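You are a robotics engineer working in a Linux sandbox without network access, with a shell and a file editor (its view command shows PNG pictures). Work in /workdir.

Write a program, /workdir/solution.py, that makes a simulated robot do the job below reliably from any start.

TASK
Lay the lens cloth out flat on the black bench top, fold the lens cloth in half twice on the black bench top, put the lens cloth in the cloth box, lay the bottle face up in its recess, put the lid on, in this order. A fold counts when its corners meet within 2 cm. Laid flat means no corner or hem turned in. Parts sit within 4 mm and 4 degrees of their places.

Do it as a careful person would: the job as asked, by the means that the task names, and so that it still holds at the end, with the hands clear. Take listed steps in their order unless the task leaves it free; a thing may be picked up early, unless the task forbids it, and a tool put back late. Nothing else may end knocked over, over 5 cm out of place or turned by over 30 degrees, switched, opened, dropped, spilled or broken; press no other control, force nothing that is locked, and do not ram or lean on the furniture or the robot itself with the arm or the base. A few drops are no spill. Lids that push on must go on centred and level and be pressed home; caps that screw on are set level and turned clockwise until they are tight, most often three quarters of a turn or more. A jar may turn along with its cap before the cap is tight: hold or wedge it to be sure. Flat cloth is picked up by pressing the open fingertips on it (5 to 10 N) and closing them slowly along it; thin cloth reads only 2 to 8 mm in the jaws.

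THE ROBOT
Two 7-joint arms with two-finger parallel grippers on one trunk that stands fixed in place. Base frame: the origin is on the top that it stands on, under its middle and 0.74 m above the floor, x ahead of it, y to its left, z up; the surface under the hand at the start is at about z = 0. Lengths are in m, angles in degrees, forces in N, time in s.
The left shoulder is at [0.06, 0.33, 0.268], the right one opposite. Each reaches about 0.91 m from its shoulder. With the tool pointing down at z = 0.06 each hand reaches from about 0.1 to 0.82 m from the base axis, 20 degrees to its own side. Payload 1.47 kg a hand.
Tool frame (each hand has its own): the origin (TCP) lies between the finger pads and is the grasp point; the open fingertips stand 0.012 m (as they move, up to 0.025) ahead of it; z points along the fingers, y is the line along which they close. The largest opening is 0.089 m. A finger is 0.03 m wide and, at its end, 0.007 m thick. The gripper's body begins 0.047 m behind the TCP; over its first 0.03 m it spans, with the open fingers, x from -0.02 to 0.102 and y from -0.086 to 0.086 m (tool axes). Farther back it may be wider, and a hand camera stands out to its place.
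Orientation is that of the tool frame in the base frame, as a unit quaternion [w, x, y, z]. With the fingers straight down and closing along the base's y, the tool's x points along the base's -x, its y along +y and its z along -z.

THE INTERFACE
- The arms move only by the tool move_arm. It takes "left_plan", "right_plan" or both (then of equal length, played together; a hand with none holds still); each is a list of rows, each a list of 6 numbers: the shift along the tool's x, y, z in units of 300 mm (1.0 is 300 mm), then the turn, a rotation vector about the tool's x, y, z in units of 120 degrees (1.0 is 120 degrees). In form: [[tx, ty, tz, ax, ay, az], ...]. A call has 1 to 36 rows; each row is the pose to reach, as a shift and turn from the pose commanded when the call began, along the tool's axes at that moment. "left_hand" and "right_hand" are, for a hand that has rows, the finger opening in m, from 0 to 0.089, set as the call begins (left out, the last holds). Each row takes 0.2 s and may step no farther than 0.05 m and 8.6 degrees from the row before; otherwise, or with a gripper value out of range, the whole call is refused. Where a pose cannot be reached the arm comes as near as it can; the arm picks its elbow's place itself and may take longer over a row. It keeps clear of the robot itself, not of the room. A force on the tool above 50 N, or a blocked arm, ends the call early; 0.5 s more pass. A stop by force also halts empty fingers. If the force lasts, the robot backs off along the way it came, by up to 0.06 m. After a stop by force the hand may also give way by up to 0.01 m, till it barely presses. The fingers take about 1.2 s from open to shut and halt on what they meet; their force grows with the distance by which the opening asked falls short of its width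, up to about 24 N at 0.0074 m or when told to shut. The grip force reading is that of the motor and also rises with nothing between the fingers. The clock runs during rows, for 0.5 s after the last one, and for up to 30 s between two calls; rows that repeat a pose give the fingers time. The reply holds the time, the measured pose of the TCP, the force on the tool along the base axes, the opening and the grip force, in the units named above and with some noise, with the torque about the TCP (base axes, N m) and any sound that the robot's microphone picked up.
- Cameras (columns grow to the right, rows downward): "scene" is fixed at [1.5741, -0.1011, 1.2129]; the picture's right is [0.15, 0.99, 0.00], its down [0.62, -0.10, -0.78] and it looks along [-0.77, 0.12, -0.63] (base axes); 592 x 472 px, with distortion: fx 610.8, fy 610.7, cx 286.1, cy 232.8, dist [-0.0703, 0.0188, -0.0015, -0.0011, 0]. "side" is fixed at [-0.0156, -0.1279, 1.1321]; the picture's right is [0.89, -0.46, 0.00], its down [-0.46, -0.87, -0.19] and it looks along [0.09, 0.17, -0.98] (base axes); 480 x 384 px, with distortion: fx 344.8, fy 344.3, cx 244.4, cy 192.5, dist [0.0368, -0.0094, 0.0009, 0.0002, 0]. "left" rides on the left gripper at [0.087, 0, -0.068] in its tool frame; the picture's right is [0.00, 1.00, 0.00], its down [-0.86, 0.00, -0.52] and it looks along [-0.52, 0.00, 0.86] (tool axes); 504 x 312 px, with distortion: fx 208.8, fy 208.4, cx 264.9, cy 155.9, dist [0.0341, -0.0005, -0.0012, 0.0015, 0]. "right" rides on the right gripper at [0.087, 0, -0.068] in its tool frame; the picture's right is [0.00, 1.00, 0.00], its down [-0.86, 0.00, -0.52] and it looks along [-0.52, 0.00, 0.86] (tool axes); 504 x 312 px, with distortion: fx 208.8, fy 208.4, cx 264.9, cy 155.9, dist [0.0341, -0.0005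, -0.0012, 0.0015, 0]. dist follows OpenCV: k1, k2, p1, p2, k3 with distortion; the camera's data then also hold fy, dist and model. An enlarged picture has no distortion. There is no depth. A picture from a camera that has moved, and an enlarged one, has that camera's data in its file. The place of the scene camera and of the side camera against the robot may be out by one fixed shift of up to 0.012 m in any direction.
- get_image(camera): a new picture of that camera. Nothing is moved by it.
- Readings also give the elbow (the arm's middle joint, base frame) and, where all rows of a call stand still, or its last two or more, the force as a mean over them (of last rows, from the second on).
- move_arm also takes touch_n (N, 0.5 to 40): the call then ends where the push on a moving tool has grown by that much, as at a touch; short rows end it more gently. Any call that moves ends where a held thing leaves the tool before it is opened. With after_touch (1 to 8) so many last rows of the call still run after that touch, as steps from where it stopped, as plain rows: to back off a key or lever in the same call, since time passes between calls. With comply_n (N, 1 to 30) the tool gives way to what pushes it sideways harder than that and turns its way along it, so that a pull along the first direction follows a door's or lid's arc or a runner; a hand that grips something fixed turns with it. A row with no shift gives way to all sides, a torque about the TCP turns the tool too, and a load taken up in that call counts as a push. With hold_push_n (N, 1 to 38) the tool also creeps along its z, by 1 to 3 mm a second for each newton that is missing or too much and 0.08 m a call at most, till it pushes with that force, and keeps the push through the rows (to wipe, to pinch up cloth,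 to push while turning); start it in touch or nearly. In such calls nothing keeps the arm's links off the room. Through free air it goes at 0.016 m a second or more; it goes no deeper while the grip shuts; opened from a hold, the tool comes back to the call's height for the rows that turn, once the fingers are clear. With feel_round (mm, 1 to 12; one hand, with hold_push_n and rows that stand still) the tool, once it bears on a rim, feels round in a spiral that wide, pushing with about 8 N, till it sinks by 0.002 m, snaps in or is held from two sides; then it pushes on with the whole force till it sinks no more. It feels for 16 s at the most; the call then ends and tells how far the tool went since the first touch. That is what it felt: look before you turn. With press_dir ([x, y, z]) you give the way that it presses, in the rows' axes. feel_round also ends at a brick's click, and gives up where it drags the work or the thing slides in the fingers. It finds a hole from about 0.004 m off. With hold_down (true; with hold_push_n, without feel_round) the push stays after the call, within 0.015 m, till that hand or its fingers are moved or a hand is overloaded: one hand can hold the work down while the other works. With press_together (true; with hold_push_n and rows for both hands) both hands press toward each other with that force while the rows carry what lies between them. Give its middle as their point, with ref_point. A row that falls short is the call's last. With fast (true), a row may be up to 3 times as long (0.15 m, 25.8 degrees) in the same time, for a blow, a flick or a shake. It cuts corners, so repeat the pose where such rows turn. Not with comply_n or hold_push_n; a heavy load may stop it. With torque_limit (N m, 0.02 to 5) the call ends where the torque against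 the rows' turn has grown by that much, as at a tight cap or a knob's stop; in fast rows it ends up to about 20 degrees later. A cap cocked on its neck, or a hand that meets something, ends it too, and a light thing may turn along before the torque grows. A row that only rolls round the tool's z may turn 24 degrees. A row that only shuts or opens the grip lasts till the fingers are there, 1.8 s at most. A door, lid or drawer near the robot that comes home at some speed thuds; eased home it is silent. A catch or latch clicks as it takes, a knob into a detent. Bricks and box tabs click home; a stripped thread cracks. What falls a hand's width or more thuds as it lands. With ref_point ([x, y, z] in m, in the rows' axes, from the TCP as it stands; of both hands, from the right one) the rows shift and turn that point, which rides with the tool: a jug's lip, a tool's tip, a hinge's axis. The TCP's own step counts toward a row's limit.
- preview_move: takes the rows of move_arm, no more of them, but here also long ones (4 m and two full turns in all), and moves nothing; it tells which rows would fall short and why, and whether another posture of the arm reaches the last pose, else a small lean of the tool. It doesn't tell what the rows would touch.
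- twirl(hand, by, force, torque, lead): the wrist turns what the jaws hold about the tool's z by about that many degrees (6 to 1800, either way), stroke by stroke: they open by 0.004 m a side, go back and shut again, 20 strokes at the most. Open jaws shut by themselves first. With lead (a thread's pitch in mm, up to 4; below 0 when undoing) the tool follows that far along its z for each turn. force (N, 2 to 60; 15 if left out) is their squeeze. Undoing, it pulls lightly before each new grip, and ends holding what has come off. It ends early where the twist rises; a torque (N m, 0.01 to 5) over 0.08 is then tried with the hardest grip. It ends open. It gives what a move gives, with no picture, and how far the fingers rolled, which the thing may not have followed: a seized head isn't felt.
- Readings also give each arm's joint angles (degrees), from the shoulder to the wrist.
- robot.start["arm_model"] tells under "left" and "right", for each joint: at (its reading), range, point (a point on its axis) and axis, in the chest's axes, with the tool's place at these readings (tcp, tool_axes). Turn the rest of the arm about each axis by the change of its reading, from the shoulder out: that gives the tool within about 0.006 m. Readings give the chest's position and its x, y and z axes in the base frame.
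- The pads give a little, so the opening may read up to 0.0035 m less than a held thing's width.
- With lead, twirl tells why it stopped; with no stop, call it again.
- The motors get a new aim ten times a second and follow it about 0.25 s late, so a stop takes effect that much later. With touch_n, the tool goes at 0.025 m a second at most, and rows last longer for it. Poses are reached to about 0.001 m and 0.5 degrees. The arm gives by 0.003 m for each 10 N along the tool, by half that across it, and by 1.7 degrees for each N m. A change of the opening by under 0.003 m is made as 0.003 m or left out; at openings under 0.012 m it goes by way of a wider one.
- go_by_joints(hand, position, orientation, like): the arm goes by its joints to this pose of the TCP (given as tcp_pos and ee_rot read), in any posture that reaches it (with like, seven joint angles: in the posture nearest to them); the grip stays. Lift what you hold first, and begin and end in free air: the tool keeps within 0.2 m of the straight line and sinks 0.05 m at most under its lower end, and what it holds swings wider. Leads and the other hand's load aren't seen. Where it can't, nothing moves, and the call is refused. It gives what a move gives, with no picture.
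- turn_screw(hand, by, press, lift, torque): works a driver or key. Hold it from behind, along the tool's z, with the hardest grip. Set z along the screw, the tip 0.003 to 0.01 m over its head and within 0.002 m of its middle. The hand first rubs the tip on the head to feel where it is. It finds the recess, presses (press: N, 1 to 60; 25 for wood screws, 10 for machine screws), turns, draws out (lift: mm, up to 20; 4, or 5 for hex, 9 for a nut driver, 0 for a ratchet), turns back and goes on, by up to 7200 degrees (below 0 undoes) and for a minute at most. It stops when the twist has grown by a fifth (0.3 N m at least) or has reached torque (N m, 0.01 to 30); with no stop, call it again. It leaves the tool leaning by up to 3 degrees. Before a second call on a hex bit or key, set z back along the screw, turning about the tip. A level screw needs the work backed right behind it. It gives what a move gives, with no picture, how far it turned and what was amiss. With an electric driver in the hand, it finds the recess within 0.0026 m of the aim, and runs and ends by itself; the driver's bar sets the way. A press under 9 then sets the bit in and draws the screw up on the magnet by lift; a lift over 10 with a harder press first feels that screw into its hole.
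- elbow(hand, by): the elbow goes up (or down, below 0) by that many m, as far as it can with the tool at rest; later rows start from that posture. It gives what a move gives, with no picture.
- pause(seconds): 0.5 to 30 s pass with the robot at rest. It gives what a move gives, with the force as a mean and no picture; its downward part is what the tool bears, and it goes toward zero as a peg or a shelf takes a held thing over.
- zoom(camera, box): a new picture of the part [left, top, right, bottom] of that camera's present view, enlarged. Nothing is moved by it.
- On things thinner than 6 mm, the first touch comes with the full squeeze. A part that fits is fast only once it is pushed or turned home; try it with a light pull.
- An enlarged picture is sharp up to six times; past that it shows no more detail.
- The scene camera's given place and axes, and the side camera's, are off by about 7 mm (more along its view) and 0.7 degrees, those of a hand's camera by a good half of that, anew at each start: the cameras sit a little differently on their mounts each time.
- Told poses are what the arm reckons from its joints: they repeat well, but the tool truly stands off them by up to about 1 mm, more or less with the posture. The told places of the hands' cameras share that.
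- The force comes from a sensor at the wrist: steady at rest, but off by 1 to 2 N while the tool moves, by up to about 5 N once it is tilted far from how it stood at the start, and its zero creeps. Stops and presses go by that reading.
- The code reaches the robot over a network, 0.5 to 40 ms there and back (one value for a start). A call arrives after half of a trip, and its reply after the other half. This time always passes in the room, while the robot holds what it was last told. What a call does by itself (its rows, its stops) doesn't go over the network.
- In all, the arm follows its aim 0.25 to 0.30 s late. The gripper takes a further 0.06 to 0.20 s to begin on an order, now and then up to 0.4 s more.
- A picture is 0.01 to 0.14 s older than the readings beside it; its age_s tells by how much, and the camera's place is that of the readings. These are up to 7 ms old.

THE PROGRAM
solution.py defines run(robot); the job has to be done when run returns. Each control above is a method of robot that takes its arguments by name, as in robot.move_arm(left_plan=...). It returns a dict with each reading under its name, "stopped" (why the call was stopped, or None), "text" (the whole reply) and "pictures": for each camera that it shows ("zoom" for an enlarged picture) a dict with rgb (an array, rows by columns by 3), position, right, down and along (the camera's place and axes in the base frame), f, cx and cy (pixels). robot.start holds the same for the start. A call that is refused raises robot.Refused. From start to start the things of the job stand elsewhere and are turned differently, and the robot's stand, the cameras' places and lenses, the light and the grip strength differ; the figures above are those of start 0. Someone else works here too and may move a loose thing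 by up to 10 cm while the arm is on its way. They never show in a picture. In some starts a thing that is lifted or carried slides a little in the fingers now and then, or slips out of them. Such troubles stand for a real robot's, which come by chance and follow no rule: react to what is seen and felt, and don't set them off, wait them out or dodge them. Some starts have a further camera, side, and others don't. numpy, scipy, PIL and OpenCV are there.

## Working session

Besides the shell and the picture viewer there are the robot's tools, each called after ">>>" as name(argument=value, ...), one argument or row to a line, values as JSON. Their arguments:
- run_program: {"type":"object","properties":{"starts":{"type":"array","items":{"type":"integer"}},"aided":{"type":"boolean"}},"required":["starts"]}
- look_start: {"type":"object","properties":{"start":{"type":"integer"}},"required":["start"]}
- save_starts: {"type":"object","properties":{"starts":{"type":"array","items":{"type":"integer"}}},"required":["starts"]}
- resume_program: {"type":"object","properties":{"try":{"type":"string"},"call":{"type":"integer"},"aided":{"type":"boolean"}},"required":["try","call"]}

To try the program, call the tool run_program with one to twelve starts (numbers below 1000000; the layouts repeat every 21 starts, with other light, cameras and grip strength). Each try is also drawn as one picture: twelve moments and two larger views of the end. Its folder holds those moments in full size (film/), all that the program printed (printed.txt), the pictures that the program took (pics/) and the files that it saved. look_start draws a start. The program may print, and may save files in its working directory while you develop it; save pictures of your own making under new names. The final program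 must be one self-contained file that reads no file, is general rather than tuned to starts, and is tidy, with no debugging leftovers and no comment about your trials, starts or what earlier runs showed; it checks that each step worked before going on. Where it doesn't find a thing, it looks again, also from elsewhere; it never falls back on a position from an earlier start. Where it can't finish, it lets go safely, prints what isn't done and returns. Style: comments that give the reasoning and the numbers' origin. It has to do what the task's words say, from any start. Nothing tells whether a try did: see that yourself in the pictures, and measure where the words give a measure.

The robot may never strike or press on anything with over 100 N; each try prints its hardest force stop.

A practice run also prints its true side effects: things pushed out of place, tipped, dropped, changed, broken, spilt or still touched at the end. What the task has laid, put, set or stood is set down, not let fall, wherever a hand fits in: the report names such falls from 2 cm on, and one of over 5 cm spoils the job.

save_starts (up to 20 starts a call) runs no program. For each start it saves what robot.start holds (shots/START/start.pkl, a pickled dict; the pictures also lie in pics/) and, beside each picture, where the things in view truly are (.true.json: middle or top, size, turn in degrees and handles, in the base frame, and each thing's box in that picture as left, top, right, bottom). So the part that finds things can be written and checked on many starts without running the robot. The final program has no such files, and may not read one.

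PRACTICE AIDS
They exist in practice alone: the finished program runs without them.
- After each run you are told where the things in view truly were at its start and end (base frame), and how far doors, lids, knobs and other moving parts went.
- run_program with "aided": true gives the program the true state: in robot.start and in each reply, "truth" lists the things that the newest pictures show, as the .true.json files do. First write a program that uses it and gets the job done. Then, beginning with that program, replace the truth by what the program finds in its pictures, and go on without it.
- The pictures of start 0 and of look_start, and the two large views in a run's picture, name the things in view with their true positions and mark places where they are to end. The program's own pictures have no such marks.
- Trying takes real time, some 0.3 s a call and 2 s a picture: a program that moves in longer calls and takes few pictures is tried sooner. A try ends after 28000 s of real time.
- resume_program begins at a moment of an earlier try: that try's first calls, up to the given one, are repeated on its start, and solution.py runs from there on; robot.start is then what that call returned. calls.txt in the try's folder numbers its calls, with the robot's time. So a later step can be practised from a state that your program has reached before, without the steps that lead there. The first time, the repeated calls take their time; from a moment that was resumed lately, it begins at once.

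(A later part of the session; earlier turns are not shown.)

```bash
cd /workdir; wc -l src/*.py; cat src/10_geometry.py src/20_arm.py
```

```text
   126 src/10_geometry.py
   410 src/20_arm.py
   326 src/30_sight.py
    77 src/40_cloth.py
   237 src/50_rigid.py
   588 src/60_job.py
   226 src/70_fold.py
    15 src/80_run.py
  2005 total
import copy
from collections import Counter, namedtuple
from contextlib import contextmanager, suppress
from itertools import islice, permutations, product

import cv2
import numpy as np
from scipy.ndimage import gaussian_filter1d, minimum_filter1d
from scipy.optimize import least_squares
from scipy.spatial.transform import Rotation as Rot

HANDS = ("left", "right")
SIDE = {"left": 1, "right": -1}
TIPS_DOWN = 0.026  # how far the ends of the shut fingers stand ahead of the TCP


class Trouble(Exception):
    """A step did not go as meant; the caller looks again and starts it anew."""


class Barred(Trouble):
    """An arm cannot go that way; it has touched nothing."""


class Slip(Trouble):
    """A held thing has left the fingers."""


class Unsafe(Exception):
    """Going on might do harm."""


# ----------------------------------------------------------------- geometry
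def unit(v):
    v = np.asarray(v, float)
    return v / max(np.linalg.norm(v), 1e-12)


def dist(a, b):
    return float(np.linalg.norm(np.subtract(a, b)))


def towards(deg):
    return np.array([np.cos(np.radians(deg)), np.sin(np.radians(deg))])


def bearing(v):
    return float(np.degrees(np.arctan2(v[1], v[0])))


def wrap(deg, period=360):
    return (deg + period / 2) % period - period / 2


def left_of(v):
    return np.array([-v[1], v[0]])


def other(hand):
    return "left" if hand == "right" else "right"


def pose(xy, z, yaw=0.0, lean=(0.0, 0.0)):
    """A hand pose [x, y, z, yaw, lean x, lean y]. The fingers point down, the camera
    (tool +x) stands out towards yaw, and the wrist leans by |lean| degrees along lean.
    Unlike quaternions these numbers can be blended without crossing the wrist's stop."""
    return np.array([xy[0], xy[1], z, yaw, lean[0], lean[1]], float)


def tilts(leans):
    """The rotation that makes an upright hand lean so; for one lean or an array of them."""
    return Rot.from_rotvec(leans @ np.array([[0, 1, 0], [-1, 0, 0]]), degrees=True)


def rotation(q):
    return tilts(q[4:]) * Rot.from_euler("xz", [180, q[3]], degrees=True)


def pose_of(position, rot):
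    up = -rot.apply([0, 0, 1])
    lean = unit(up[:2]) * np.degrees(np.arctan2(np.hypot(up[0], up[1]), up[2]))
    upright = tilts(-lean) * rot
    return np.r_[position, bearing(upright.apply([1, 0, 0])), lean]


def tip_pose(xy, z, yaw, lean=(0.0, 0.0)):
    """The pose that puts the ends of the shut fingers there."""
    q = pose(xy, z, yaw, lean)
    q[:3] -= rotation(q).apply([0, 0, TIPS_DOWN])
    return q


def raised(q, z):
    return np.r_[q[:2], z, q[3:]]


def shifted(q, by):
    return np.r_[q[:2] + by, q[2:]]


def moved(q, old, new):
    """The pose q, taken along with a thing from one frame (x, y, yaw) to another."""
    turn = new[2] - old[2]
    spin = np.c_[towards(turn), towards(turn + 90)]
    return np.r_[new[:2] + spin @ (q[:2] - old[:2]), q[2], q[3] + turn, spin @ q[4:]]


def outside(points, frame, length, width, rounding=0.0):
    """How far points lie outside a rectangle with that frame (x, y, yaw); below 0 inside."""
    local = np.abs((points - frame[:2]) @ np.c_[towards(frame[2]), towards(frame[2] + 90)])
    over = local - np.array([length, width]) / 2 + rounding
    return np.linalg.norm(np.maximum(over, 0), axis=1) + np.minimum(over.max(axis=1), 0) - rounding


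def corners_of(frame, length, width):
    along, across = towards(frame[2]) * length / 2, towards(frame[2] + 90) * width / 2
    return frame[:2] + np.array([along + across, -along + across, -along - across, along - across])


def apart(frame, size, other_frame, other_size):
    """How far the edge of one rectangle stays outside another."""
    ring = corners_of(frame, *size[:2])
    edge = np.vstack([np.linspace(ring[i - 1], ring[i], 15) for i in range(4)])
    return outside(edge, other_frame, *other_size[:2]).min()


# --------------------------------------------------------------------- arms
# The wall stands right behind the bench, whose back edge is at x = -0.18; the robot's
# pole stands on the origin.
WALL_X = -0.17
BENCH_FRONT = 0.515
POLE_RADIUS = 0.04
ARM_GAP = 0.012
COLUMN_BERTH = 0.2  # nearer to the other arm's column a hand gets caught under its shoulder
# The hand as balls (x, y, z, radius in the tool frame): fingers, linkage, body, wrist, camera.
HAND_BALLS = np.array([[0, 0, 0, .03], [0, .04, -.063, .035], [0, -.04, -.063, .035],
                       [0, 0, -.10, .058], [0, 0, -.17, .048], [0, 0, -.247, .052],
                       [.087, 0, -.068, .028]])
CAMERA = np.array([0.087, 0, -0.068])  # the hand camera in the tool frame, and its right, down, along
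CAMERA_AXES = np.array([[0, 1, 0], [-0.857, 0, -0.516], [-0.516, 0, 0.857]])
# How far the upper arm may lean back, in degrees. The first that clears the wall is used.
BACK_LIMITS = (28, 20, 40, 12, 4)
LEANS = np.array([(x, y) for x in range(-42, 43, 3) for y in range(-42, 43, 3) if np.hypot(x, y) <= 42], float)
PARK = {h: pose((0.42, 0.45 * SIDE[h]), 0.26) for h in HANDS}


def touch_height(q, opening):
    """The TCP's height at which the lowest corner of a fingertip meets the bench."""
    corners = [[x, y * (opening / 2 + 0.005), 0.026] for x in (-0.012, 0.012) for y in (-1, 1)]
    return -rotation(q).apply(corners)[:, 2].min()


def awkwardness(lean, yaw):
    """How much a lean hinders a pinch. About the line of closing it matters little, since both
    fingertips stay at one height."""
    return np.hypot(lean @ towards(yaw), 4 * lean @ towards(yaw + 90))


def gap_between(a, b):
    """The least gap between two sets of balls."""
    return (np.linalg.norm(a[:, None, :3] - b[None, :, :3], axis=2) - a[:, None, 3] - b[None, :, 3]).min()


class Arm:
    """One arm's kinematics. The controller keeps the arms neither off the wall nor safely
    off each other, so every move is played through on this model first."""

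    def __init__(self, hand, model, chest):
        self.hand = hand
        self.at = np.array(model["at"])
        self.limits = np.array(model["range"])
        self.points = np.array(model["point"]) + chest
        self.axes = np.array([unit(a) for a in model["axis"]])
        self.tcp = np.array(model["tcp"]) + chest
        self.tool = np.array(model["tool_axes"]).T
        self.shoulder = self.points[0]
        self.upper = dist(self.points[3], self.points[1])
        self.fore = dist(self.points[4], self.points[3])
        self.hand_length = (self.tcp - self.points[5]) @ self.tool[:, 2]
        self.wrist_offset = dist(self.tcp - self.hand_length * self.tool[:, 2], self.points[5])
        # the elbow joint sits beside the upper arm's axis, by this angle
        self.elbow_skew = np.degrees(np.arctan2(dist(self.points[3], self.points[2]),
                                                dist(self.points[2], self.points[1])))

    def forward(self, joints):
        turns = Rot.from_rotvec(self.axes * np.radians(joints - self.at)[:, None]).as_matrix()
        rot, shift, points, axes = np.eye(3), np.zeros(3), [], []
        for point, axis, turn in zip(self.points, self.axes, turns):
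            points.append(rot @ point + shift)
            axes.append(rot @ axis)
            shift = shift + rot @ (point - turn @ point)
            rot = rot @ turn
        return rot @ self.tcp + shift, rot @ self.tool, np.array(points), np.array(axes)

    def follow(self, joints, q):
        """The joints after a short step to q: the controller takes the least joint motion."""
        goal = rotation(q).as_matrix()
        for _ in range(3):
            tcp, rot, points, axes = self.forward(joints)
            miss = np.r_[q[:3] - tcp, Rot.from_matrix(goal @ rot.T).as_rotvec()]
            jac = np.vstack([np.cross(axes, tcp - points).T, axes.T])
            joints = joints + np.degrees(jac.T @ np.linalg.solve(jac @ jac.T + 1e-5 * np.eye(6), miss))
        return joints

    def posture(self, q):
        """The joints for q with the elbow up and the wrist unwound."""
        joints = np.array([-SIDE[self.hand] * self.heading(q), -10, 0, 115, 0, 70, 0])
        tcp, rot = self.forward(joints)[:2]
        start, goal = pose_of(tcp, Rot.from_matrix(rot)), np.r_[q[:3], self.yaw_near(q, q[3]), q[4:]]
        start[3] = self.yaw_near(start, start[3])
        for t in np.linspace(0.2, 1, 5):
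            joints = self.follow(joints, start + (goal - start) * t)
        return joints

    def balls(self, joints):
        """Column, upper arm, elbow housings, forearm and hand, as balls."""
        tcp, rot, points, axes = self.forward(joints)
        top, elbow, wrist = points[2], points[3], points[4]
        arm = ([np.r_[self.shoulder - [0, 0, z], .07] for z in (0, .08, .16, .24)]
               + [np.r_[self.shoulder + (top - self.shoulder) * t, .06] for t in (.33, .67, 1)]
               + [np.r_[elbow + side * axes[3], .055] for side in (-.06, .06)]
               + [np.r_[elbow + (wrist - elbow) * t, .06] for t in (.2, .4, .6, .8, 1)])
        return np.vstack([arm, np.c_[tcp + HAND_BALLS[:, :3] @ rot.T, HAND_BALLS[:, 3]]])

    def room(self, joints):
        """The arm's gap to the wall and the pole, the hand's to the arm's own column, and the
        wrist's and the camera's to the bench."""
        balls = self.balls(joints)
        gaps = np.minimum(balls[:, 0] - WALL_X, np.hypot(balls[:, 0], balls[:, 1]) - POLE_RADIUS) - balls[:, 3]
        above = np.hypot(np.maximum(balls[-3:, 0] - BENCH_FRONT, 0), np.maximum(balls[-3:, 2], 0)) - balls[-3:, 3]
        return min(gaps.min(), gap_between(balls[:4], balls[-len(HAND_BALLS):]), above.min())

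    def heading(self, xy):
        return bearing(np.asarray(xy)[:2] - self.shoulder[:2])

    def radius(self, xy):
        return dist(np.asarray(xy)[:2], self.shoulder[:2])

    def yaw_near(self, xy, yaw, period=360):
        """The wrist is at mid-range with the camera pointing away from the shoulder."""
        return self.heading(xy) + wrap(yaw - self.heading(xy), period)

    def strain(self, tcp, leans, back_limit=BACK_LIMITS[0]):
        """How far the arm is from an easy posture with each of these leans (0: easy): it must
        be neither stretched, nor folded shut (the elbow's stop is at a span of 0.134), nor
        lean far back, unless it faces sideways, where the wall is not behind it."""
        up = tilts(leans).apply([0, 0, 1])
        flange = tcp + self.hand_length * up - self.shoulder
        out = flange * [1, 1, 0]
        across = out - np.sum(up * out, axis=1)[:, None] * up
        wrist = flange - self.wrist_offset * across / np.linalg.norm(across, axis=1)[:, None]
        span = np.linalg.norm(wrist, axis=1)
        ahead = np.sum(wrist * out, axis=1) / np.linalg.norm(out, axis=1)
        opening = np.arccos(np.clip((self.upper ** 2 + span ** 2 - self.fore ** 2) / (2 * self.upper * span), -1, 1))
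        back = np.degrees(np.arctan2(wrist[:, 2], ahead) + opening) - 90 + self.elbow_skew
        back -= 0.5 * np.maximum(np.abs(np.degrees(np.arctan2(out[:, 1], out[:, 0]))) - 40, 0)
        return (np.maximum(span - (self.upper + self.fore - 0.022), 0) + np.maximum(0.146 - span, 0)
                + np.maximum(back - back_limit, 0) * 0.005)

    def eased(self, q, back_limit=BACK_LIMITS[0]):
        """q with the least further lean, to or from the shoulder, that makes it an easy pose."""
        extra = np.array(sorted(np.arange(-50, 50.5, 0.5), key=abs))
        leans = q[4:] + extra[:, None] * towards(self.heading(q))
        return np.r_[q[:4], leans[np.argmin(self.strain(q[:3], leans, back_limit))]]


class Arms:
    """Checked motion of both arms."""

    def __init__(self, robot):
        self.robot = robot
        self.now = robot.start
        chest = np.array(robot.start["chest position"])
        self.arm = {h: Arm(h, robot.start["arm_model"][h], chest) for h in HANDS}
        self.things = {}  # {thing: frame} of what the hands must keep clear of
        self.shut = dict.fromkeys(HANDS, False)
        self.rehearsing = False
        self.knocks = 0

    def can(self, action, *args):
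        """Whether all moves of that action are free. It is played on the model alone."""
        before = self.now, self.rehearsing
        self.rehearsing = True
        try:
            action(*args)
            return True
        except Trouble:
            return False
        finally:
            self.now, self.rehearsing = before

    @contextmanager
    def working_on(self, *things):
        """Lets the hands come close to these things."""
        frames = {thing: self.things.pop(thing) for thing in things}
        try:
            yield frames
        finally:
            self.things.update(frames)

    def _imagine(self, joints):
        self.now = dict(self.now)
        for h, angles in joints.items():
            tcp, rot = self.arm[h].forward(angles)[:2]
            self.now.update({h + "_tcp_pos": tcp, h + "_joint angles": angles,
                             h + "_ee_rot": np.roll(Rot.from_matrix(rot).as_quat(), 1)})

    def frame(self, hand):
        w, x, y, z = self.now[hand + "_ee_rot"]
        return np.array(self.now[hand + "_tcp_pos"]), Rot.from_quat([x, y, z, w])

    def at(self, hand):
        q = pose_of(*self.frame(hand))
        q[3] = self.arm[hand].yaw_near(q, q[3])
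        return q

    def joints(self, hand):
        return np.array(self.now[hand + "_joint angles"], float)

    def opening(self, hand):
        return self.now[hand + "_gripper_width"]

    def _rows(self, ways, step, turn, back_limit):
        """Poses, one per row, along the straight ways of one or both hands, in step."""
        fine = {h: [self.at(h)] for h in ways}
        for leg in zip(*ways.values()):
            goals = {h: np.r_[q[:3], self.arm[h].yaw_near(q, q[3]), q[4:]] for h, q in zip(ways, leg)}
            starts = {h: fine[h][-1] for h in ways}
            count = max(max(dist(goals[h][:3], starts[h][:3]) / step, dist(goals[h][3:], starts[h][3:]) / turn)
                        for h in ways)
            count = max(1, int(np.ceil(count)))
            for h in ways:
                fine[h] += [starts[h] + (goals[h] - starts[h]) * (i + 1) / count for i in range(count)]
        if back_limit is None:
            return {h: fine[h][1:] for h in ways}
        fine = {h: fine[h][:1] + [self.arm[h].eased(q, back_limit) for q in fine[h][1:]] for h in ways}
        rows = {h: [] for h in ways}
        for i in range(1, len(next(iter(fine.values())))):
            parts = max(1, int(np.ceil(max(dist(fine[h][i][3:], fine[h][i - 1][3:]) for h in ways) / turn - 1e-6)))
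            for h in ways:
                rows[h] += [fine[h][i - 1] + (fine[h][i] - fine[h][i - 1]) * (k + 1) / parts for k in range(parts)]
        return rows

    def gap(self, joints):
        """The gap between the arms with these joints; an arm that is not named stays as it is."""
        return gap_between(*(self.arm[h].balls(joints[h] if h in joints else self.joints(h)) for h in HANDS))

    def room(self, hand, joints):
        """The arm's gap to all that stands about."""
        balls = self.arm[hand].balls(joints)[-len(HAND_BALLS):]
        gaps = [np.hypot(np.maximum(outside(balls[:, :2], frame, *thing.size[:2]), 0),
                         np.maximum(balls[:, 2] - thing.size[2], 0)) - balls[:, 3] for thing, frame in self.things.items()]
        return np.r_[(self.arm[hand].room(joints), *gaps)].min()

    def _objection(self, course):
        """What speaks against this course ({hand: joints} for each moment), or None. A move out
        of a tight place is fine as long as it makes nothing worse."""
        slack = 0 if self.rehearsing else 1  # a rehearsal is stricter, since the arms follow the model only roughly
        least_gap = min(ARM_GAP + 0.004 * (1 - slack), self.gap({}) - 0.002)
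        least_room = {h: min(0.004 * (1 - slack), self.room(h, self.joints(h)) - 0.003) for h in HANDS}
        for joints in course:
            for h, angles in joints.items():
                arm = self.arm[h]
                if (angles < arm.limits[:, 0] - 3 * slack).any() or (angles > arm.limits[:, 1] + 3 * slack).any():
                    return f"the {h} arm cannot reach that way"
                if self.room(h, angles) < least_room[h]:
                    return f"the {h} arm has no room that way"
            if self.gap(joints) < least_gap:
                return "the arms would meet"
        return None

    def _course(self, rows):
        joints = {h: self.joints(h) for h in rows}
        for row in zip(*rows.values()):
            joints = {h: self.arm[h].follow(joints[h], q) for h, q in zip(rows, row)}
            yield joints

    def _halt(self, reason):
        """An unasked stop is a mishap; several mean that the room is not as it is thought to be."""
        self.knocks += 1
        raise (Trouble if self.knocks < 4 else Unsafe)(reason)

    def _play(self, rows, options, patience=2):
        plans = {}
        for h in rows:
            origin, rot = self.frame(h)
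            plans[h + "_plan"] = [[*(rot.inv().apply(q[:3] - origin) / 0.3),
                                   *((rot.inv() * rotation(q)).as_rotvec(degrees=True) / 120)] for q in rows[h]]
        try:
            self.now = self.robot.move_arm(**plans, **options)
        except self.robot.Refused as refusal:
            raise Barred(str(refusal)) from None
        stopped = self.now["stopped"]
        if stopped and "held thing" in stopped:
            if self.shut["left" if "left hand" in stopped else "right"] or not patience:
                raise Slip(stopped)
            # Open fingers that spring back from the bench are taken for a loss: the move goes on.
            misses = [np.abs(np.array(rows[h]) - self.at(h)) @ [1, 1, 1, .005, .005, .005] for h in rows]
            return self._play({h: r[np.argmin(sum(misses)):] for h, r in rows.items()}, options, patience - 1)
        if stopped and "as much as was asked" not in stopped:
            self._halt(stopped)
        if not stopped and "out of reach" in self.now["text"]:
            for h in rows:
                if dist(self.at(h)[:3], rows[h][-1][:3]) > 0.008:
                    raise Barred(f"the {h} hand fell short of its goal")
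        return bool(stopped)

    def move(self, ways, grip=None, step=0.045, fast=False, exact=False, rest=0, **options):
        """Moves the hands through their waypoints ({hand: pose or list of poses}).
        exact: no lean is added to spare the arm. rest: so many further rows stand still at the
        end. Returns whether a touch that was asked for ended the move."""
        ways = {h: np.atleast_2d(way) for h, way in ways.items()}
        # a row may step 0.05 m and 8.6 degrees, a fast row three times that
        step, turn = (0.10, 20) if fast else (step, 7.5)
        for back_limit in (None,) if exact else BACK_LIMITS:
            rows = self._rows(ways, step, turn, back_limit)
            course = list(self._course(rows))
            objection = self._objection(course)
            if objection is None:
                break
        else:
            raise Barred(objection)
        if self.rehearsing:
            self._imagine(course[-1])
            return False
        rows = {h: r + r[-1:] * rest for h, r in rows.items()}
        if fast:
            options["fast"] = True
        if grip is not None:
            options.update({h + "_hand": grip for h in ways})
            self.shut.update(dict.fromkeys(ways, grip == 0))
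        for first in range(0, len(next(iter(rows.values()))), 36):
            if self._play({h: r[first:first + 36] for h, r in rows.items()}, options):
                return True
        return False

    def grip(self, hands, opening, **options):
        self.move({h: self.at(h) for h in hands}, grip=opening, exact=True, **options)

    def rise(self, hands, z, **options):
        if any(self.at(h)[2] < z - 0.003 for h in hands):
            self.move({h: raised(self.at(h), max(z, self.at(h)[2])) for h in hands}, **options)

    def hop(self, hand, q):
        """Takes a free hand to q by its joints. That swings it round its shoulder, and undoes the
        drift of elbow and wrist that straight moves bring. If the direct way is barred, it goes by
        way of a pose farther out."""
        self.rise([hand], 0.10, fast=True)
        arm, goal = self.arm[hand], self.arm[hand].posture(q)
        detours = [pose(arm.shoulder[:2] + 0.36 * towards(heading), z, heading)
                   for heading in sorted((-65, -35, 0, 35, 65), key=lambda h: abs(h - arm.heading(q))) for z in (0.16, 0.3)]
        objection, refusals = None, 0
        for way in [[]] + [[detour] for detour in detours]:
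            stops = [self.joints(hand)] + [arm.posture(via) for via in way] + [goal]
            course = np.vstack([np.linspace(a, b, 2 + int(np.abs(b - a).max() / 8))[1:] for a, b in zip(stops, stops[1:])])
            if min(arm.forward(joints)[0][2] for joints in course) < min(q[2], 0.10) - 0.015:
                continue
            objection = self._objection({hand: joints} for joints in course)
            if objection is None:
                objection = self._by_joints(hand, way + [q], stops[1:])
                if objection is None:
                    return
                refusals += 1
                if refusals == 2:
                    break
        raise Barred(objection or f"the {hand} hand would sweep the bench")

    def _by_joints(self, hand, way, postures):
        """Returns the controller's objection, if it has one."""
        if self.rehearsing:
            return self._imagine({hand: postures[-1]})
        for q, joints in zip(way, postures):
            x, y, z, w = rotation(q).as_quat()
            try:
                self.now = self.robot.go_by_joints(hand=hand, position=list(q[:3]), orientation=[w, x, y, z], like=list(joints))
            except self.robot.Refused as refusal:
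                return str(refusal)
            if self.now["stopped"]:
                self._halt(self.now["stopped"])
        return None

    def elbow_up(self, hand):
        """Where the upper arm has drifted back towards the wall, brings it upright with the hand at rest.
        That goes by the joints, in steps of 20 degrees, in which the hand strays by a few mm only."""
        arm, q, joints = self.arm[hand], self.at(hand), self.joints(hand)
        if joints[1] > -20 or abs(joints[2]) < 10:
            return
        if abs(joints[2]) > 80:
            raise Trouble(f"the {hand} elbow would go round the wrong way")
        stops = np.linspace(joints, arm.posture(q), 2 + int(abs(joints[2]) / 20))[1:]
        stops = [arm.follow(angles, q) for angles in stops]
        if self._objection({hand: angles} for angles in stops) is None and self._by_joints(hand, [q] * len(stops), stops):
            self.now = self.robot.elbow(hand=hand, by=0.1)  # the controller's own way, which does a part of it

    def park(self, *hands):
        for hand in hands:
            if dist(self.at(hand)[:3], PARK[hand][:3]) > 0.02:
                self.hop(hand, PARK[hand])

    def suits(self, hand, q, margin=0.008):
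        """Whether that pose is easy for the arm and leaves it room."""
        arm = self.arm[hand]
        if arm.strain(q[:3], q[None, 4:])[0] > 0 or abs(wrap(q[3] - arm.heading(q))) > 150:
            return False
        if self.arm[other(hand)].radius(q) < COLUMN_BERTH:
            return False
        joints = arm.posture(q)
        return self.room(hand, joints) > margin and self.gap({hand: joints}) > ARM_GAP + margin

    def _cheapest(self, hand, poses, costs):
        easy = np.flatnonzero(self.arm[hand].strain(poses[:, :3], poses[:, 4:]) == 0)
        for i in easy[np.argsort(costs[easy])][:300]:
            if self.suits(hand, poses[i]):
                return poses[i]
        raise Barred(f"the {hand} hand has no room at {np.round(poses[:, :2].mean(axis=0), 2)}")

    def grasp_pose(self, hand, xy, yaw):
        """The least awkward pose with the fingertips on the bench at xy."""
        poses = np.array([tip_pose(xy, -0.003, self.arm[hand].yaw_near(xy, yaw), lean) for lean in LEANS])
        return self._cheapest(hand, poses, awkwardness(LEANS, yaw))

    def view_pose(self, hand, xy, height, yaws):
        """A pose whose camera, at that height, looks steeply down at xy. The fingers fill the
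        picture's lower part, so xy is put 9 degrees above its middle: 22 off the tool's axis."""
        poses, costs = [], []
        leans = LEANS[(LEANS % 6 == 0).all(axis=1)]
        for rank, yaw in enumerate(yaws):
            rots = tilts(leans) * rotation(pose(xy, 0, yaw))
            rays = rots.apply([-np.sin(np.radians(22)), 0, np.cos(np.radians(22))])
            tcps = np.r_[xy, 0] + rays * height / rays[:, 2:] - rots.apply(CAMERA)
            slant = np.degrees(np.arccos(-rays[:, 2]))
            poses.append(np.c_[tcps, np.full(len(leans), yaw), leans][slant < 55])
            costs.append((slant + 0.7 * np.linalg.norm(leans, axis=1) + 4 * rank)[slant < 55])
        return self._cheapest(hand, np.vstack(poses), np.concatenate(costs))
```

```bash
cd /workdir; cat src/30_sight.py
```

```text
# -------------------------------------------------------------------- sight
# The colour tests compare channels with each other, so they hold in any light, short of overexposure.
CLIPPED = 232  # what an overexposed channel reads at the least, once the colour cast is taken out


def is_yellow(r, g, b):
    return (np.minimum(r, g) - b > 0.3 * np.maximum(r, g) + 6) & (g > 0.68 * r) & (g < 1.25 * r)


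def is_blue(r, g, b):
    return (b - r > 0.24 * b + 5) & (b > 1.02 * g) & (g > r) | (b > CLIPPED) & (r < 0.85 * g)


def is_green(r, g, b):
    return (g - r > 0.14 * g + 6) & (g > 1.03 * b) & (b < CLIPPED)


class View:
    """An undistorted picture and the place it was taken from."""

    def __init__(self, picture, cast=1.0):
        self.rgb = cv2.GaussianBlur((picture["rgb"] / cast).astype(np.float32), (0, 0), 0.8)
        self.position = np.array(picture["position"])
        self.axes = np.array([picture["right"], picture["down"], picture["along"]])
        self.f, self.middle = picture["f"], np.array([picture["cx"], picture["cy"]])
        # where a thing's outline is not its own: along the frame, and at the fingers
        self.blind = np.ones(self.rgb.shape[:2], np.uint8)
        self.blind[3:-3, 3:-3] = 0

    def remounted(self, error):
        """This view with the camera shifted and turned (m, rad, along its own axes)."""
        view = copy.copy(self)
        view.position = self.position + error[:3] @ self.axes
        view.axes = Rot.from_rotvec(error[3:]).as_matrix().T @ self.axes
        return view

    def pixels(self, points):
        rays = (np.asarray(points) - self.position) @ self.axes.T
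        return self.middle + self.f * rays[..., :2] / np.maximum(rays[..., 2:], 1e-3)

    def on_plane(self, pixels, z):
        rays = np.c_[(pixels - self.middle) / self.f, np.ones(len(pixels))] @ self.axes
        return self.position[:2] + rays[:, :2] * (z - self.position[2]) / np.minimum(rays[:, 2:], -0.05)

    def colours(self, pixels):
        pixels = pixels.astype(np.float32)
        return cv2.remap(self.rgb, pixels[..., 0], pixels[..., 1], cv2.INTER_LINEAR, borderMode=cv2.BORDER_REPLICATE)

    def sample(self, frame, along, across, z):
        """The colours, as (r, g, b), on a grid of points given in a thing's frame."""
        u, v = np.meshgrid(along, across, indexing="ij")
        xy = frame[:2] + u[..., None] * towards(frame[2]) + v[..., None] * towards(frame[2] + 90)
        return np.moveaxis(self.colours(self.pixels(np.dstack([xy, np.full(u.shape, z)]))), 2, 0)

    def patches(self, colour, z, least):
        """The patches of that colour with at least that area at the height z, largest first, as
        (area, outline in pixels, which of these pixels are truly the patch's edge)."""
        mask = colour(*np.moveaxis(self.rgb, 2, 0)).astype(np.uint8)
        found = []
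        for contour in cv2.findContours(mask, cv2.RETR_EXTERNAL, cv2.CHAIN_APPROX_NONE)[0]:
            edge = contour[:, 0]
            area = cv2.contourArea(self.on_plane(edge, z).astype(np.float32))
            if area >= least and len(edge) >= 12:
                found.append((area, self._sharpened(edge), self.blind[edge[:, 1], edge[:, 0]] == 0))
        return sorted(found, key=lambda patch: -patch[0])

    def _sharpened(self, edge):
        """Moves each pixel of an outline across it, to where the colour changes fastest."""
        normals = (np.roll(edge, -3, axis=0) - np.roll(edge, 3, axis=0))[:, ::-1] * [1, -1]
        normals = normals / np.maximum(np.linalg.norm(normals, axis=1, keepdims=True), 1)
        steps = np.arange(-3, 3.1, 0.5)
        profiles = self.colours(edge[:, None] + steps[:, None] * normals[:, None])
        weights = np.sum(np.diff(profiles, axis=1) ** 2, axis=2) ** 2 + 1e-6
        return edge + normals * (weights @ (steps[1:] - 0.25) / weights.sum(axis=1))[:, None]


Sight = namedtuple("Sight", "frame lift edge")
FEW_PIXELS = 70  # across a patch that is too small to be measured


class Thing:
    """A rigid thing. It is found by a coloured part that is an upright rectangular block.
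    A frame is (x, y, yaw), with yaw along the length."""
    name = colour = length = width = bottom = top = None
    size = None      # length, width and height of the whole thing
    rounding = 0.0
    seat = (0.0, 0, 0.0)
    close_up = 0.35  # the camera's height for a measurement

    def misses(self, view, edge, frame, lift=0.0):
        """By how much the rays through these edge pixels miss the block's outline."""
        return np.min([outside(view.on_plane(edge, z + lift), frame, self.length, self.width, self.rounding)
                       for z in np.linspace(self.bottom, self.top, 3)], axis=0)

    def _fit(self, view, edge, lift):
        """Fits x, y, yaw and lift; the lift shows in how large the block looks, if it fills enough pixels."""
        held = 0.04 if np.ptp(edge, axis=0).max() > FEW_PIXELS else 2.0
        middle, _, yaw = cv2.minAreaRect(view.on_plane(edge, self.top + lift).astype(np.float32))
        bounds = [-np.inf] * 3 + [-0.025], [np.inf] * 3 + [0.085]
        fits = []
        for turn in (0, 90):
            x = np.r_[middle, yaw + turn, lift]
            for scale in (0.05 * self.width, 0.015 * self.width):
                fit = least_squares(lambda x: np.r_[self.misses(view, edge, x[:3], x[3]), held * (x[3] - lift)], x,
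                                    loss="cauchy", f_scale=scale, x_scale=[0.001, 0.001, 0.5, 0.002], bounds=bounds)
                x = fit.x
            fits.append(fit)
        return min(fits, key=lambda f: f.cost)

    def spot(self, view, lift=0.0):
        """A sight of the thing, or None if the view does not show it. It is expected to stand
        that much above the bench."""
        full = self.length * self.width
        for area, edge, true in view.patches(self.colour, self.top + lift, 0.35 * full):
            # a block's outline is convex: dents in it come from glare, or from things in front
            hull = cv2.convexHull(edge.astype(np.float32))
            true = true & [cv2.pointPolygonTest(hull, tuple(pixel), True) < 3 for pixel in edge]
            if area < 2 * full and true.mean() > 0.3:
                edge = edge[true][::1 + true.sum() // 300]
                fit = self._fit(view, edge, lift)
                if np.mean(np.abs(fit.fun) < 0.04 * self.width + 0.002) > 0.65:
                    frame = self.recognise(view, fit.x[:3], fit.x[3])
                    if frame is not None:
                        return Sight(frame, fit.x[3], edge)
        return None

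    def glimpse(self, view):
        """Where in a wide view the thing may be, as (frame, lift). A patch of its colour that is too
        small to be told is worth a closer look as well."""
        seen = self.spot(view)
        if seen is not None:
            return seen[:2]
        full = self.length * self.width
        for area, edge, _ in view.patches(self.colour, self.top, 0.25 * full):
            middle = view.on_plane(edge, self.top).mean(axis=0)
            if area < 2.5 * full and np.ptp(edge, axis=0).max() < FEW_PIXELS and WALL_X < middle[0] < BENCH_FRONT:
                return np.r_[middle, 0], 0.0
        return None, 0.0

    def recognise(self, view, block, lift):
        """The thing's frame, given its block's, or None if that block is something else."""
        raise NotImplementedError


# The kit's sizes are as measured on it.
class Box(Thing):
    """Its yaw points from the bottle's end, which holds dark foam, to the cloth's end."""
    name, colour = "box", staticmethod(is_blue)
    length, width, bottom, top, rounding = 0.28, 0.21, 0.0, 0.05, 0.005
    size = (0.28, 0.21, 0.05)

    def recognise(self, view, block, lift):
        for frame in (block, block + [0, 0, 180]):
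            r, g, b = view.sample(frame, np.linspace(-0.11, -0.08, 5), [-0.08, -0.07, 0.07, 0.08], 0.02)
            if np.mean(~is_blue(r, g, b) & ~is_yellow(r, g, b)) > 0.5:
                return np.r_[frame[:2], wrap(frame[2])]
        return None


class Lid(Thing):
    """A plate on a low lip, with a dark knob in its middle."""
    name, colour = "lid", staticmethod(is_blue)
    length, width, bottom, top = 0.284, 0.214, 0.008, 0.012
    size = (0.284, 0.214, 0.012)
    # It is held by the knob: that is so thick, the fingertips stay so high, and the hand may be so turned.
    thickness, tips_at, turns = 0.034, 0.015, (0, 90, 180, 270)
    # Its seat: so far along the box, so turned against it, and so high (the box's height less the lip).
    seat = (0.0, 0, 0.042)
    seated_within = 0.002  # with one side of its lip on the box's rim it stands 4 mm high
    spare_in_box = 0.02
    slack = 0.035  # so far from the bench's middle, and 5 degrees askew for each cm of that, it can set out for the box

    def recognise(self, view, block, lift):
        knob = is_blue(*view.sample(block, [-0.004, 0.004], [-0.004, 0.004], 0.034 + lift))
        plate = is_blue(*view.sample(block, [-0.1, -0.08, 0.08, 0.1], [-0.07, 0.07], self.top + lift))
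        return block if knob.mean() < 0.5 and plate.mean() > 0.7 else None


class Bottle(Thing):
    """Found by its green label. Its yaw points to the cap."""
    name, colour = "bottle", staticmethod(is_green)
    length, width, bottom, top = 0.050, 0.022, 0.028, 0.028
    size = (0.108, 0.034, 0.028)
    thickness, tips_at, turns = 0.034, 0.008, (0, 180)
    seat = (-0.100, 90, 0.004)
    seated_within = 0.004  # with one end on the foam it stands 7 mm high
    spare_in_box = 0.007   # the box's walls leave the fingers no more
    slack = 0.08
    close_up = 0.24
    label_offset = 0.016  # from the label's middle to the bottle's

    def recognise(self, view, block, lift):
        z = self.top + lift
        rim = view.sample(block, [-0.031, 0.031], [-0.006, 0.006], z)
        if np.median(rim[0]) < 1.3 * view.sample(block, [-0.022, 0.022], [-0.009, 0.009], z)[0].mean():
            return None  # no white body round it

        def cap_ahead(frame):
            # The label reads towards the cap, and its lower line is the longer one. Also the
            # cap is darker than the bench.
            ends = np.r_[np.linspace(-0.02, -0.013, 8), np.linspace(0.013, 0.02, 8)]
            line = view.sample(frame, ends, np.linspace(-0.006, -0.002, 5), z)[0].mean()
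            cap = view.sample(frame, np.linspace(0.048, 0.064, 5), np.linspace(-0.008, 0.008, 5), 0.02 + lift).mean()
            return np.log(line + 1) - 0.3 * np.log(cap + 1)

        frame = max((block, block + [0, 0, 180]), key=cap_ahead)
        return np.r_[frame[:2] + self.label_offset * towards(frame[2]), wrap(frame[2])]


BOX, LID, BOTTLE = Box(), Lid(), Bottle()
COMPARTMENT = 0.038  # how far along the box the middle of the cloth's compartment lies
# Where the hands look when they search; each view shows some 0.3 m round its place.
SEARCH = {"left": [(0.3, 0.36), (0.3, 0.05), (0.25, 0.58), (0.15, 0.1)],
          "right": [(0.3, -0.36), (0.17, -0.13), (0.17, -0.54), (0.35, 0.0)]}


class Eyes:
    """Takes pictures with the hands' cameras and corrects for how these truly sit."""

    def __init__(self, arms):
        self.arms = arms
        self.lens = {h: arms.robot.get_image(camera=h)["pictures"][h] for h in HANDS}
        self.cast = {h: self._cast(self.lens[h]["rgb"]) for h in HANDS}
        self.error = {h: np.zeros(6) for h in HANDS}

    @staticmethod
    def _cast(rgb):
        """The camera's colour cast, from the bench top, which is the commonest dark grey."""
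        pixels = rgb.reshape(-1, 3).astype(float)
        light = pixels.max(axis=1)
        grey = np.median(pixels[(light > 35) & (light < 130) & (np.ptp(pixels, axis=1) < 0.25 * light)], axis=0)
        return grey / grey.mean() * [1.015, 1, 0.985]  # the bench itself is slightly bluish

    def snap(self, hand, point=None, radius=None):
        """A picture, enlarged to the ball of that radius round the point if one is given."""
        lens = self.lens[hand]
        size = np.array(lens["rgb"].shape[1::-1])
        tcp, rot = self.arms.frame(hand)
        box = np.r_[0, 0, size]
        if point is not None:
            ray = CAMERA_AXES @ (rot.inv().apply(point - tcp) - CAMERA)
            middle = np.clip([lens["cx"], lens["cy"]] + lens["f"] * ray[:2] / ray[2], 0, size)
            half = max(lens["f"] * radius / ray[2], 20)
            box = np.r_[np.maximum(middle - half, 0), np.minimum(middle + half, size)]
        picture = self.arms.robot.zoom(camera=hand, box=[int(v) for v in box])["pictures"]["zoom"]
        view = View(picture, self.cast[hand]).remounted(self.error[hand])
        gap = self.arms.opening(hand) / 2
        tip = 0.028 - 0.28 * gap  # the fingers draw back as they open
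        for side in (-1, 1):
            corners = [[x, side * (gap + y), z] for x in (-0.019, 0.019)
                       for y, z in ((-0.004, tip), (0.012, tip), (-0.004, -0.04), (0.04, -0.04))]
            hull = cv2.convexHull(view.pixels(tcp + rot.apply(corners)).astype(np.int32))
            cv2.fillConvexPoly(view.blind, hull, 1)
        return view

    def look(self, hand, xy, height, radius, *yaws):
        """Brings the hand's camera over xy, with one of these yaws if any are given, and takes a picture."""
        arms = self.arms
        yaws = yaws or arms.arm[hand].heading(xy) + np.array([0, -45, 45, -90, 90])

        def approach(higher):
            q = arms.view_pose(hand, xy, height + higher, yaws)
            if dist(arms.at(hand), q) > 0.01:
                arms.hop(hand, q)

        for higher in (0, 0.07, 0.14, 0.21):
            with suppress(Barred):  # the controller may object where the model does not
                if arms.can(approach, higher):
                    approach(higher)
                    break
        else:
            approach(0)
        if arms.opening(hand) < 0.085:
            arms.grip([hand], 0.089)
        return None if arms.rehearsing else self.snap(hand, np.r_[xy, 0], radius)

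    def find(self, hand, thing, guess=None, lift=0.0):
        """A sight of the thing from close by. Where it is not at the guess, the hand looks over
        its part of the bench from several places."""
        for place in [None] + SEARCH[hand]:
            try:
                if place is not None:
                    guess, lift = thing.glimpse(self.look(hand, np.array(place), 0.42, 0.3))
                for _ in range(3 if guess is not None else 0):
                    # Turned sideways the hand can look straight down, so that the box does not show under its lid.
                    yaws = self.arms.arm[hand].heading(guess) + np.array([-90, 90]) if lift > 0.03 else []
                    seen = thing.spot(self.look(hand, guess[:2], thing.close_up + lift, 0.55 * thing.length + 0.06, *yaws), lift)
                    if seen is None:
                        break
                    if dist(seen.frame[:2], guess[:2]) < 0.03:
                        return seen
                    guess, lift = seen[:2]
            except Trouble as trouble:
                print(f"looking for the {thing.name}: {trouble}")
        raise Trouble(f"the {thing.name} is not to be seen")

    def calibrate(self, hand, thing, frame):
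        """Each camera sits some 4 mm and half a degree off its told place. A thing of known size,
        seen from three sides, shows by how much: only the true mount makes the views agree."""
        heading = np.clip(self.arms.arm[hand].heading(frame), -30, 30)
        self.error[hand] = np.zeros(6)
        sights = []
        for turn, height in ((-75, 0.35), (0, 0.30), (75, 0.35)):
            view = self.look(hand, frame[:2], height, 0.21, heading + turn)
            seen = thing.spot(view)
            if seen is None:
                raise Trouble(f"the {thing.name} was not seen from all sides")
            sights.append((view, seen.edge))

        def misses(x):
            return np.concatenate([thing.misses(view.remounted(x[:6]), edge, x[6:]) for view, edge in sights])

        def costs(x, scale):
            # stray pixels saturate; all edges together count as 30 readings good to 0.5 mm
            edges = scale * np.arctan(misses(x) / scale)
            return np.r_[edges / 0.0005 * np.sqrt(30 / len(edges)), x[:3] / [0.004, 0.004, 0.008], x[3:6] / np.radians(0.4)]

        x = np.r_[np.zeros(6), frame]
        for scale in (0.015, 0.004, 0.001):
            x = least_squares(costs, x, args=(scale,), x_scale=[.001] * 3 + [.003] * 3 + [.001, .001, .5]).x
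        if np.mean(np.abs(misses(x)) < 0.002) < 0.8:
            raise Trouble(f"the views of the {thing.name} disagree")
        self.error[hand] = x[:6]
        return x[6:]
```

```bash
cd /workdir; cat src/40_cloth.py
```

```text
# -------------------------------------------------------------------- cloth
CLOTH = 0.315  # the length of a hem


class Outline:
    """The cloth's outline on the bench, anticlockwise, with a point for each millimetre.
    Folds inside it hardly show, so all judgements go by the outline alone."""

    def __init__(self, view, z=0.002):
        patches = view.patches(is_yellow, z, 0.0006)
        if not patches:
            raise Trouble("the cloth is not in view")
        self.area, edge, true = patches[0]
        self.eye = view.position
        ring = view.on_plane(edge, z)
        if cv2.contourArea(ring.astype(np.float32), True) < 0:
            ring, true = ring[::-1], true[::-1]
        ring = gaussian_filter1d(ring, 1, axis=0, mode="wrap")
        way = np.r_[0, np.cumsum(np.linalg.norm(np.roll(ring, -1, axis=0) - ring, axis=1))][:-1]
        marks = np.arange(0, way[-1], 0.001)
        self.points = np.c_[np.interp(marks, way, ring[:, 0]), np.interp(marks, way, ring[:, 1])]
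        self.true = np.interp(marks, way, true) > 0.5
        self.middle = (self.points.min(axis=0) + self.points.max(axis=0)) / 2
        self.share = self.area / CLOTH ** 2

    def bends(self, reach=25):
        """For each point the inner angle and its bisector, judged over so many mm to each side."""
        back, on = (np.roll(self.points, k, axis=0) - self.points for k in (reach, -reach))
        onward = np.degrees(np.arctan2(on[:, 1], on[:, 0]))
        angles = (np.degrees(np.arctan2(back[:, 1], back[:, 0])) - onward) % 360
        return angles, wrap(onward + angles / 2)

    def tip(self, index):
        angles, inward = self.bends()
        return Tip(self.points[index], inward[index], angles[index])

    def nearest(self, xy):
        return self.points[np.argmin(np.linalg.norm(self.points - xy, axis=1))]

    def farthest(self, direction, near):
        """The tip that reaches farthest that way within 4 cm of near; on a plain edge, the nearest point."""
        away = np.linalg.norm(self.points - near, axis=1)
        return self.tip(int(np.argmax(self.points @ towards(direction) - 0.25 * away - (away > 0.04) - ~self.true)))

    def tips(self, widest=135):
        """The outline's tips, in order."""
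        angles = self.bends()[0]
        sharpest = minimum_filter1d(angles, 61, mode="wrap")
        return [self.tip(i) for i in np.flatnonzero((angles == sharpest) & (angles < widest) & self.true)]

    def fit(self, length, width):
        """How well the outline fits a piece of about that size. Old creases shorten the cloth and skew it
        a little, so each of the four sides is fitted by itself, starting from the best rectangle."""
        middle, (a, b), yaw = cv2.minAreaRect(self.points.astype(np.float32))
        on_bench = self.true & (self.points[:, 0] < BENCH_FRONT - 0.004)
        if (~on_bench).sum() > 100:  # a part hangs over the edge
            middle = (self.points[:, 0].min() + width / 2, middle[1])
        edge = self.points[on_bench if on_bench.sum() > 100 else slice(None)][::3]
        frame = least_squares(lambda f: outside(edge, f, length, width), np.r_[middle, yaw + 90 * (a < b)],
                              loss="soft_l1", f_scale=0.003, x_scale=[.001, .001, .5]).x
        rectangle = corners_of(frame, length, width)

        def misses(corners):
            return np.max([(a - edge) @ left_of(unit(b - a)) for a, b in zip(corners, np.roll(corners, -1, axis=0))], axis=0)

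        corners = least_squares(lambda x: np.r_[misses(x.reshape(4, 2)), 0.3 * (x - rectangle.ravel())], rectangle.ravel(),
                                loss="cauchy", f_scale=0.002, x_scale=0.001).x.reshape(4, 2)
        sides = np.linalg.norm(corners - np.roll(corners, -1, axis=0), axis=1)
        return Fit(frame, corners, np.abs(misses(corners)).max(), np.array([dist(self.nearest(c), c) for c in corners]),
                   sides - [length, width, length, width])


Tip = namedtuple("Tip", "xy inward angle")
# stray: how far the outline leaves the sides; gaps: how far it stays from each corner; excess: by how much each side is too long
Fit = namedtuple("Fit", "frame corners stray gaps excess")
```

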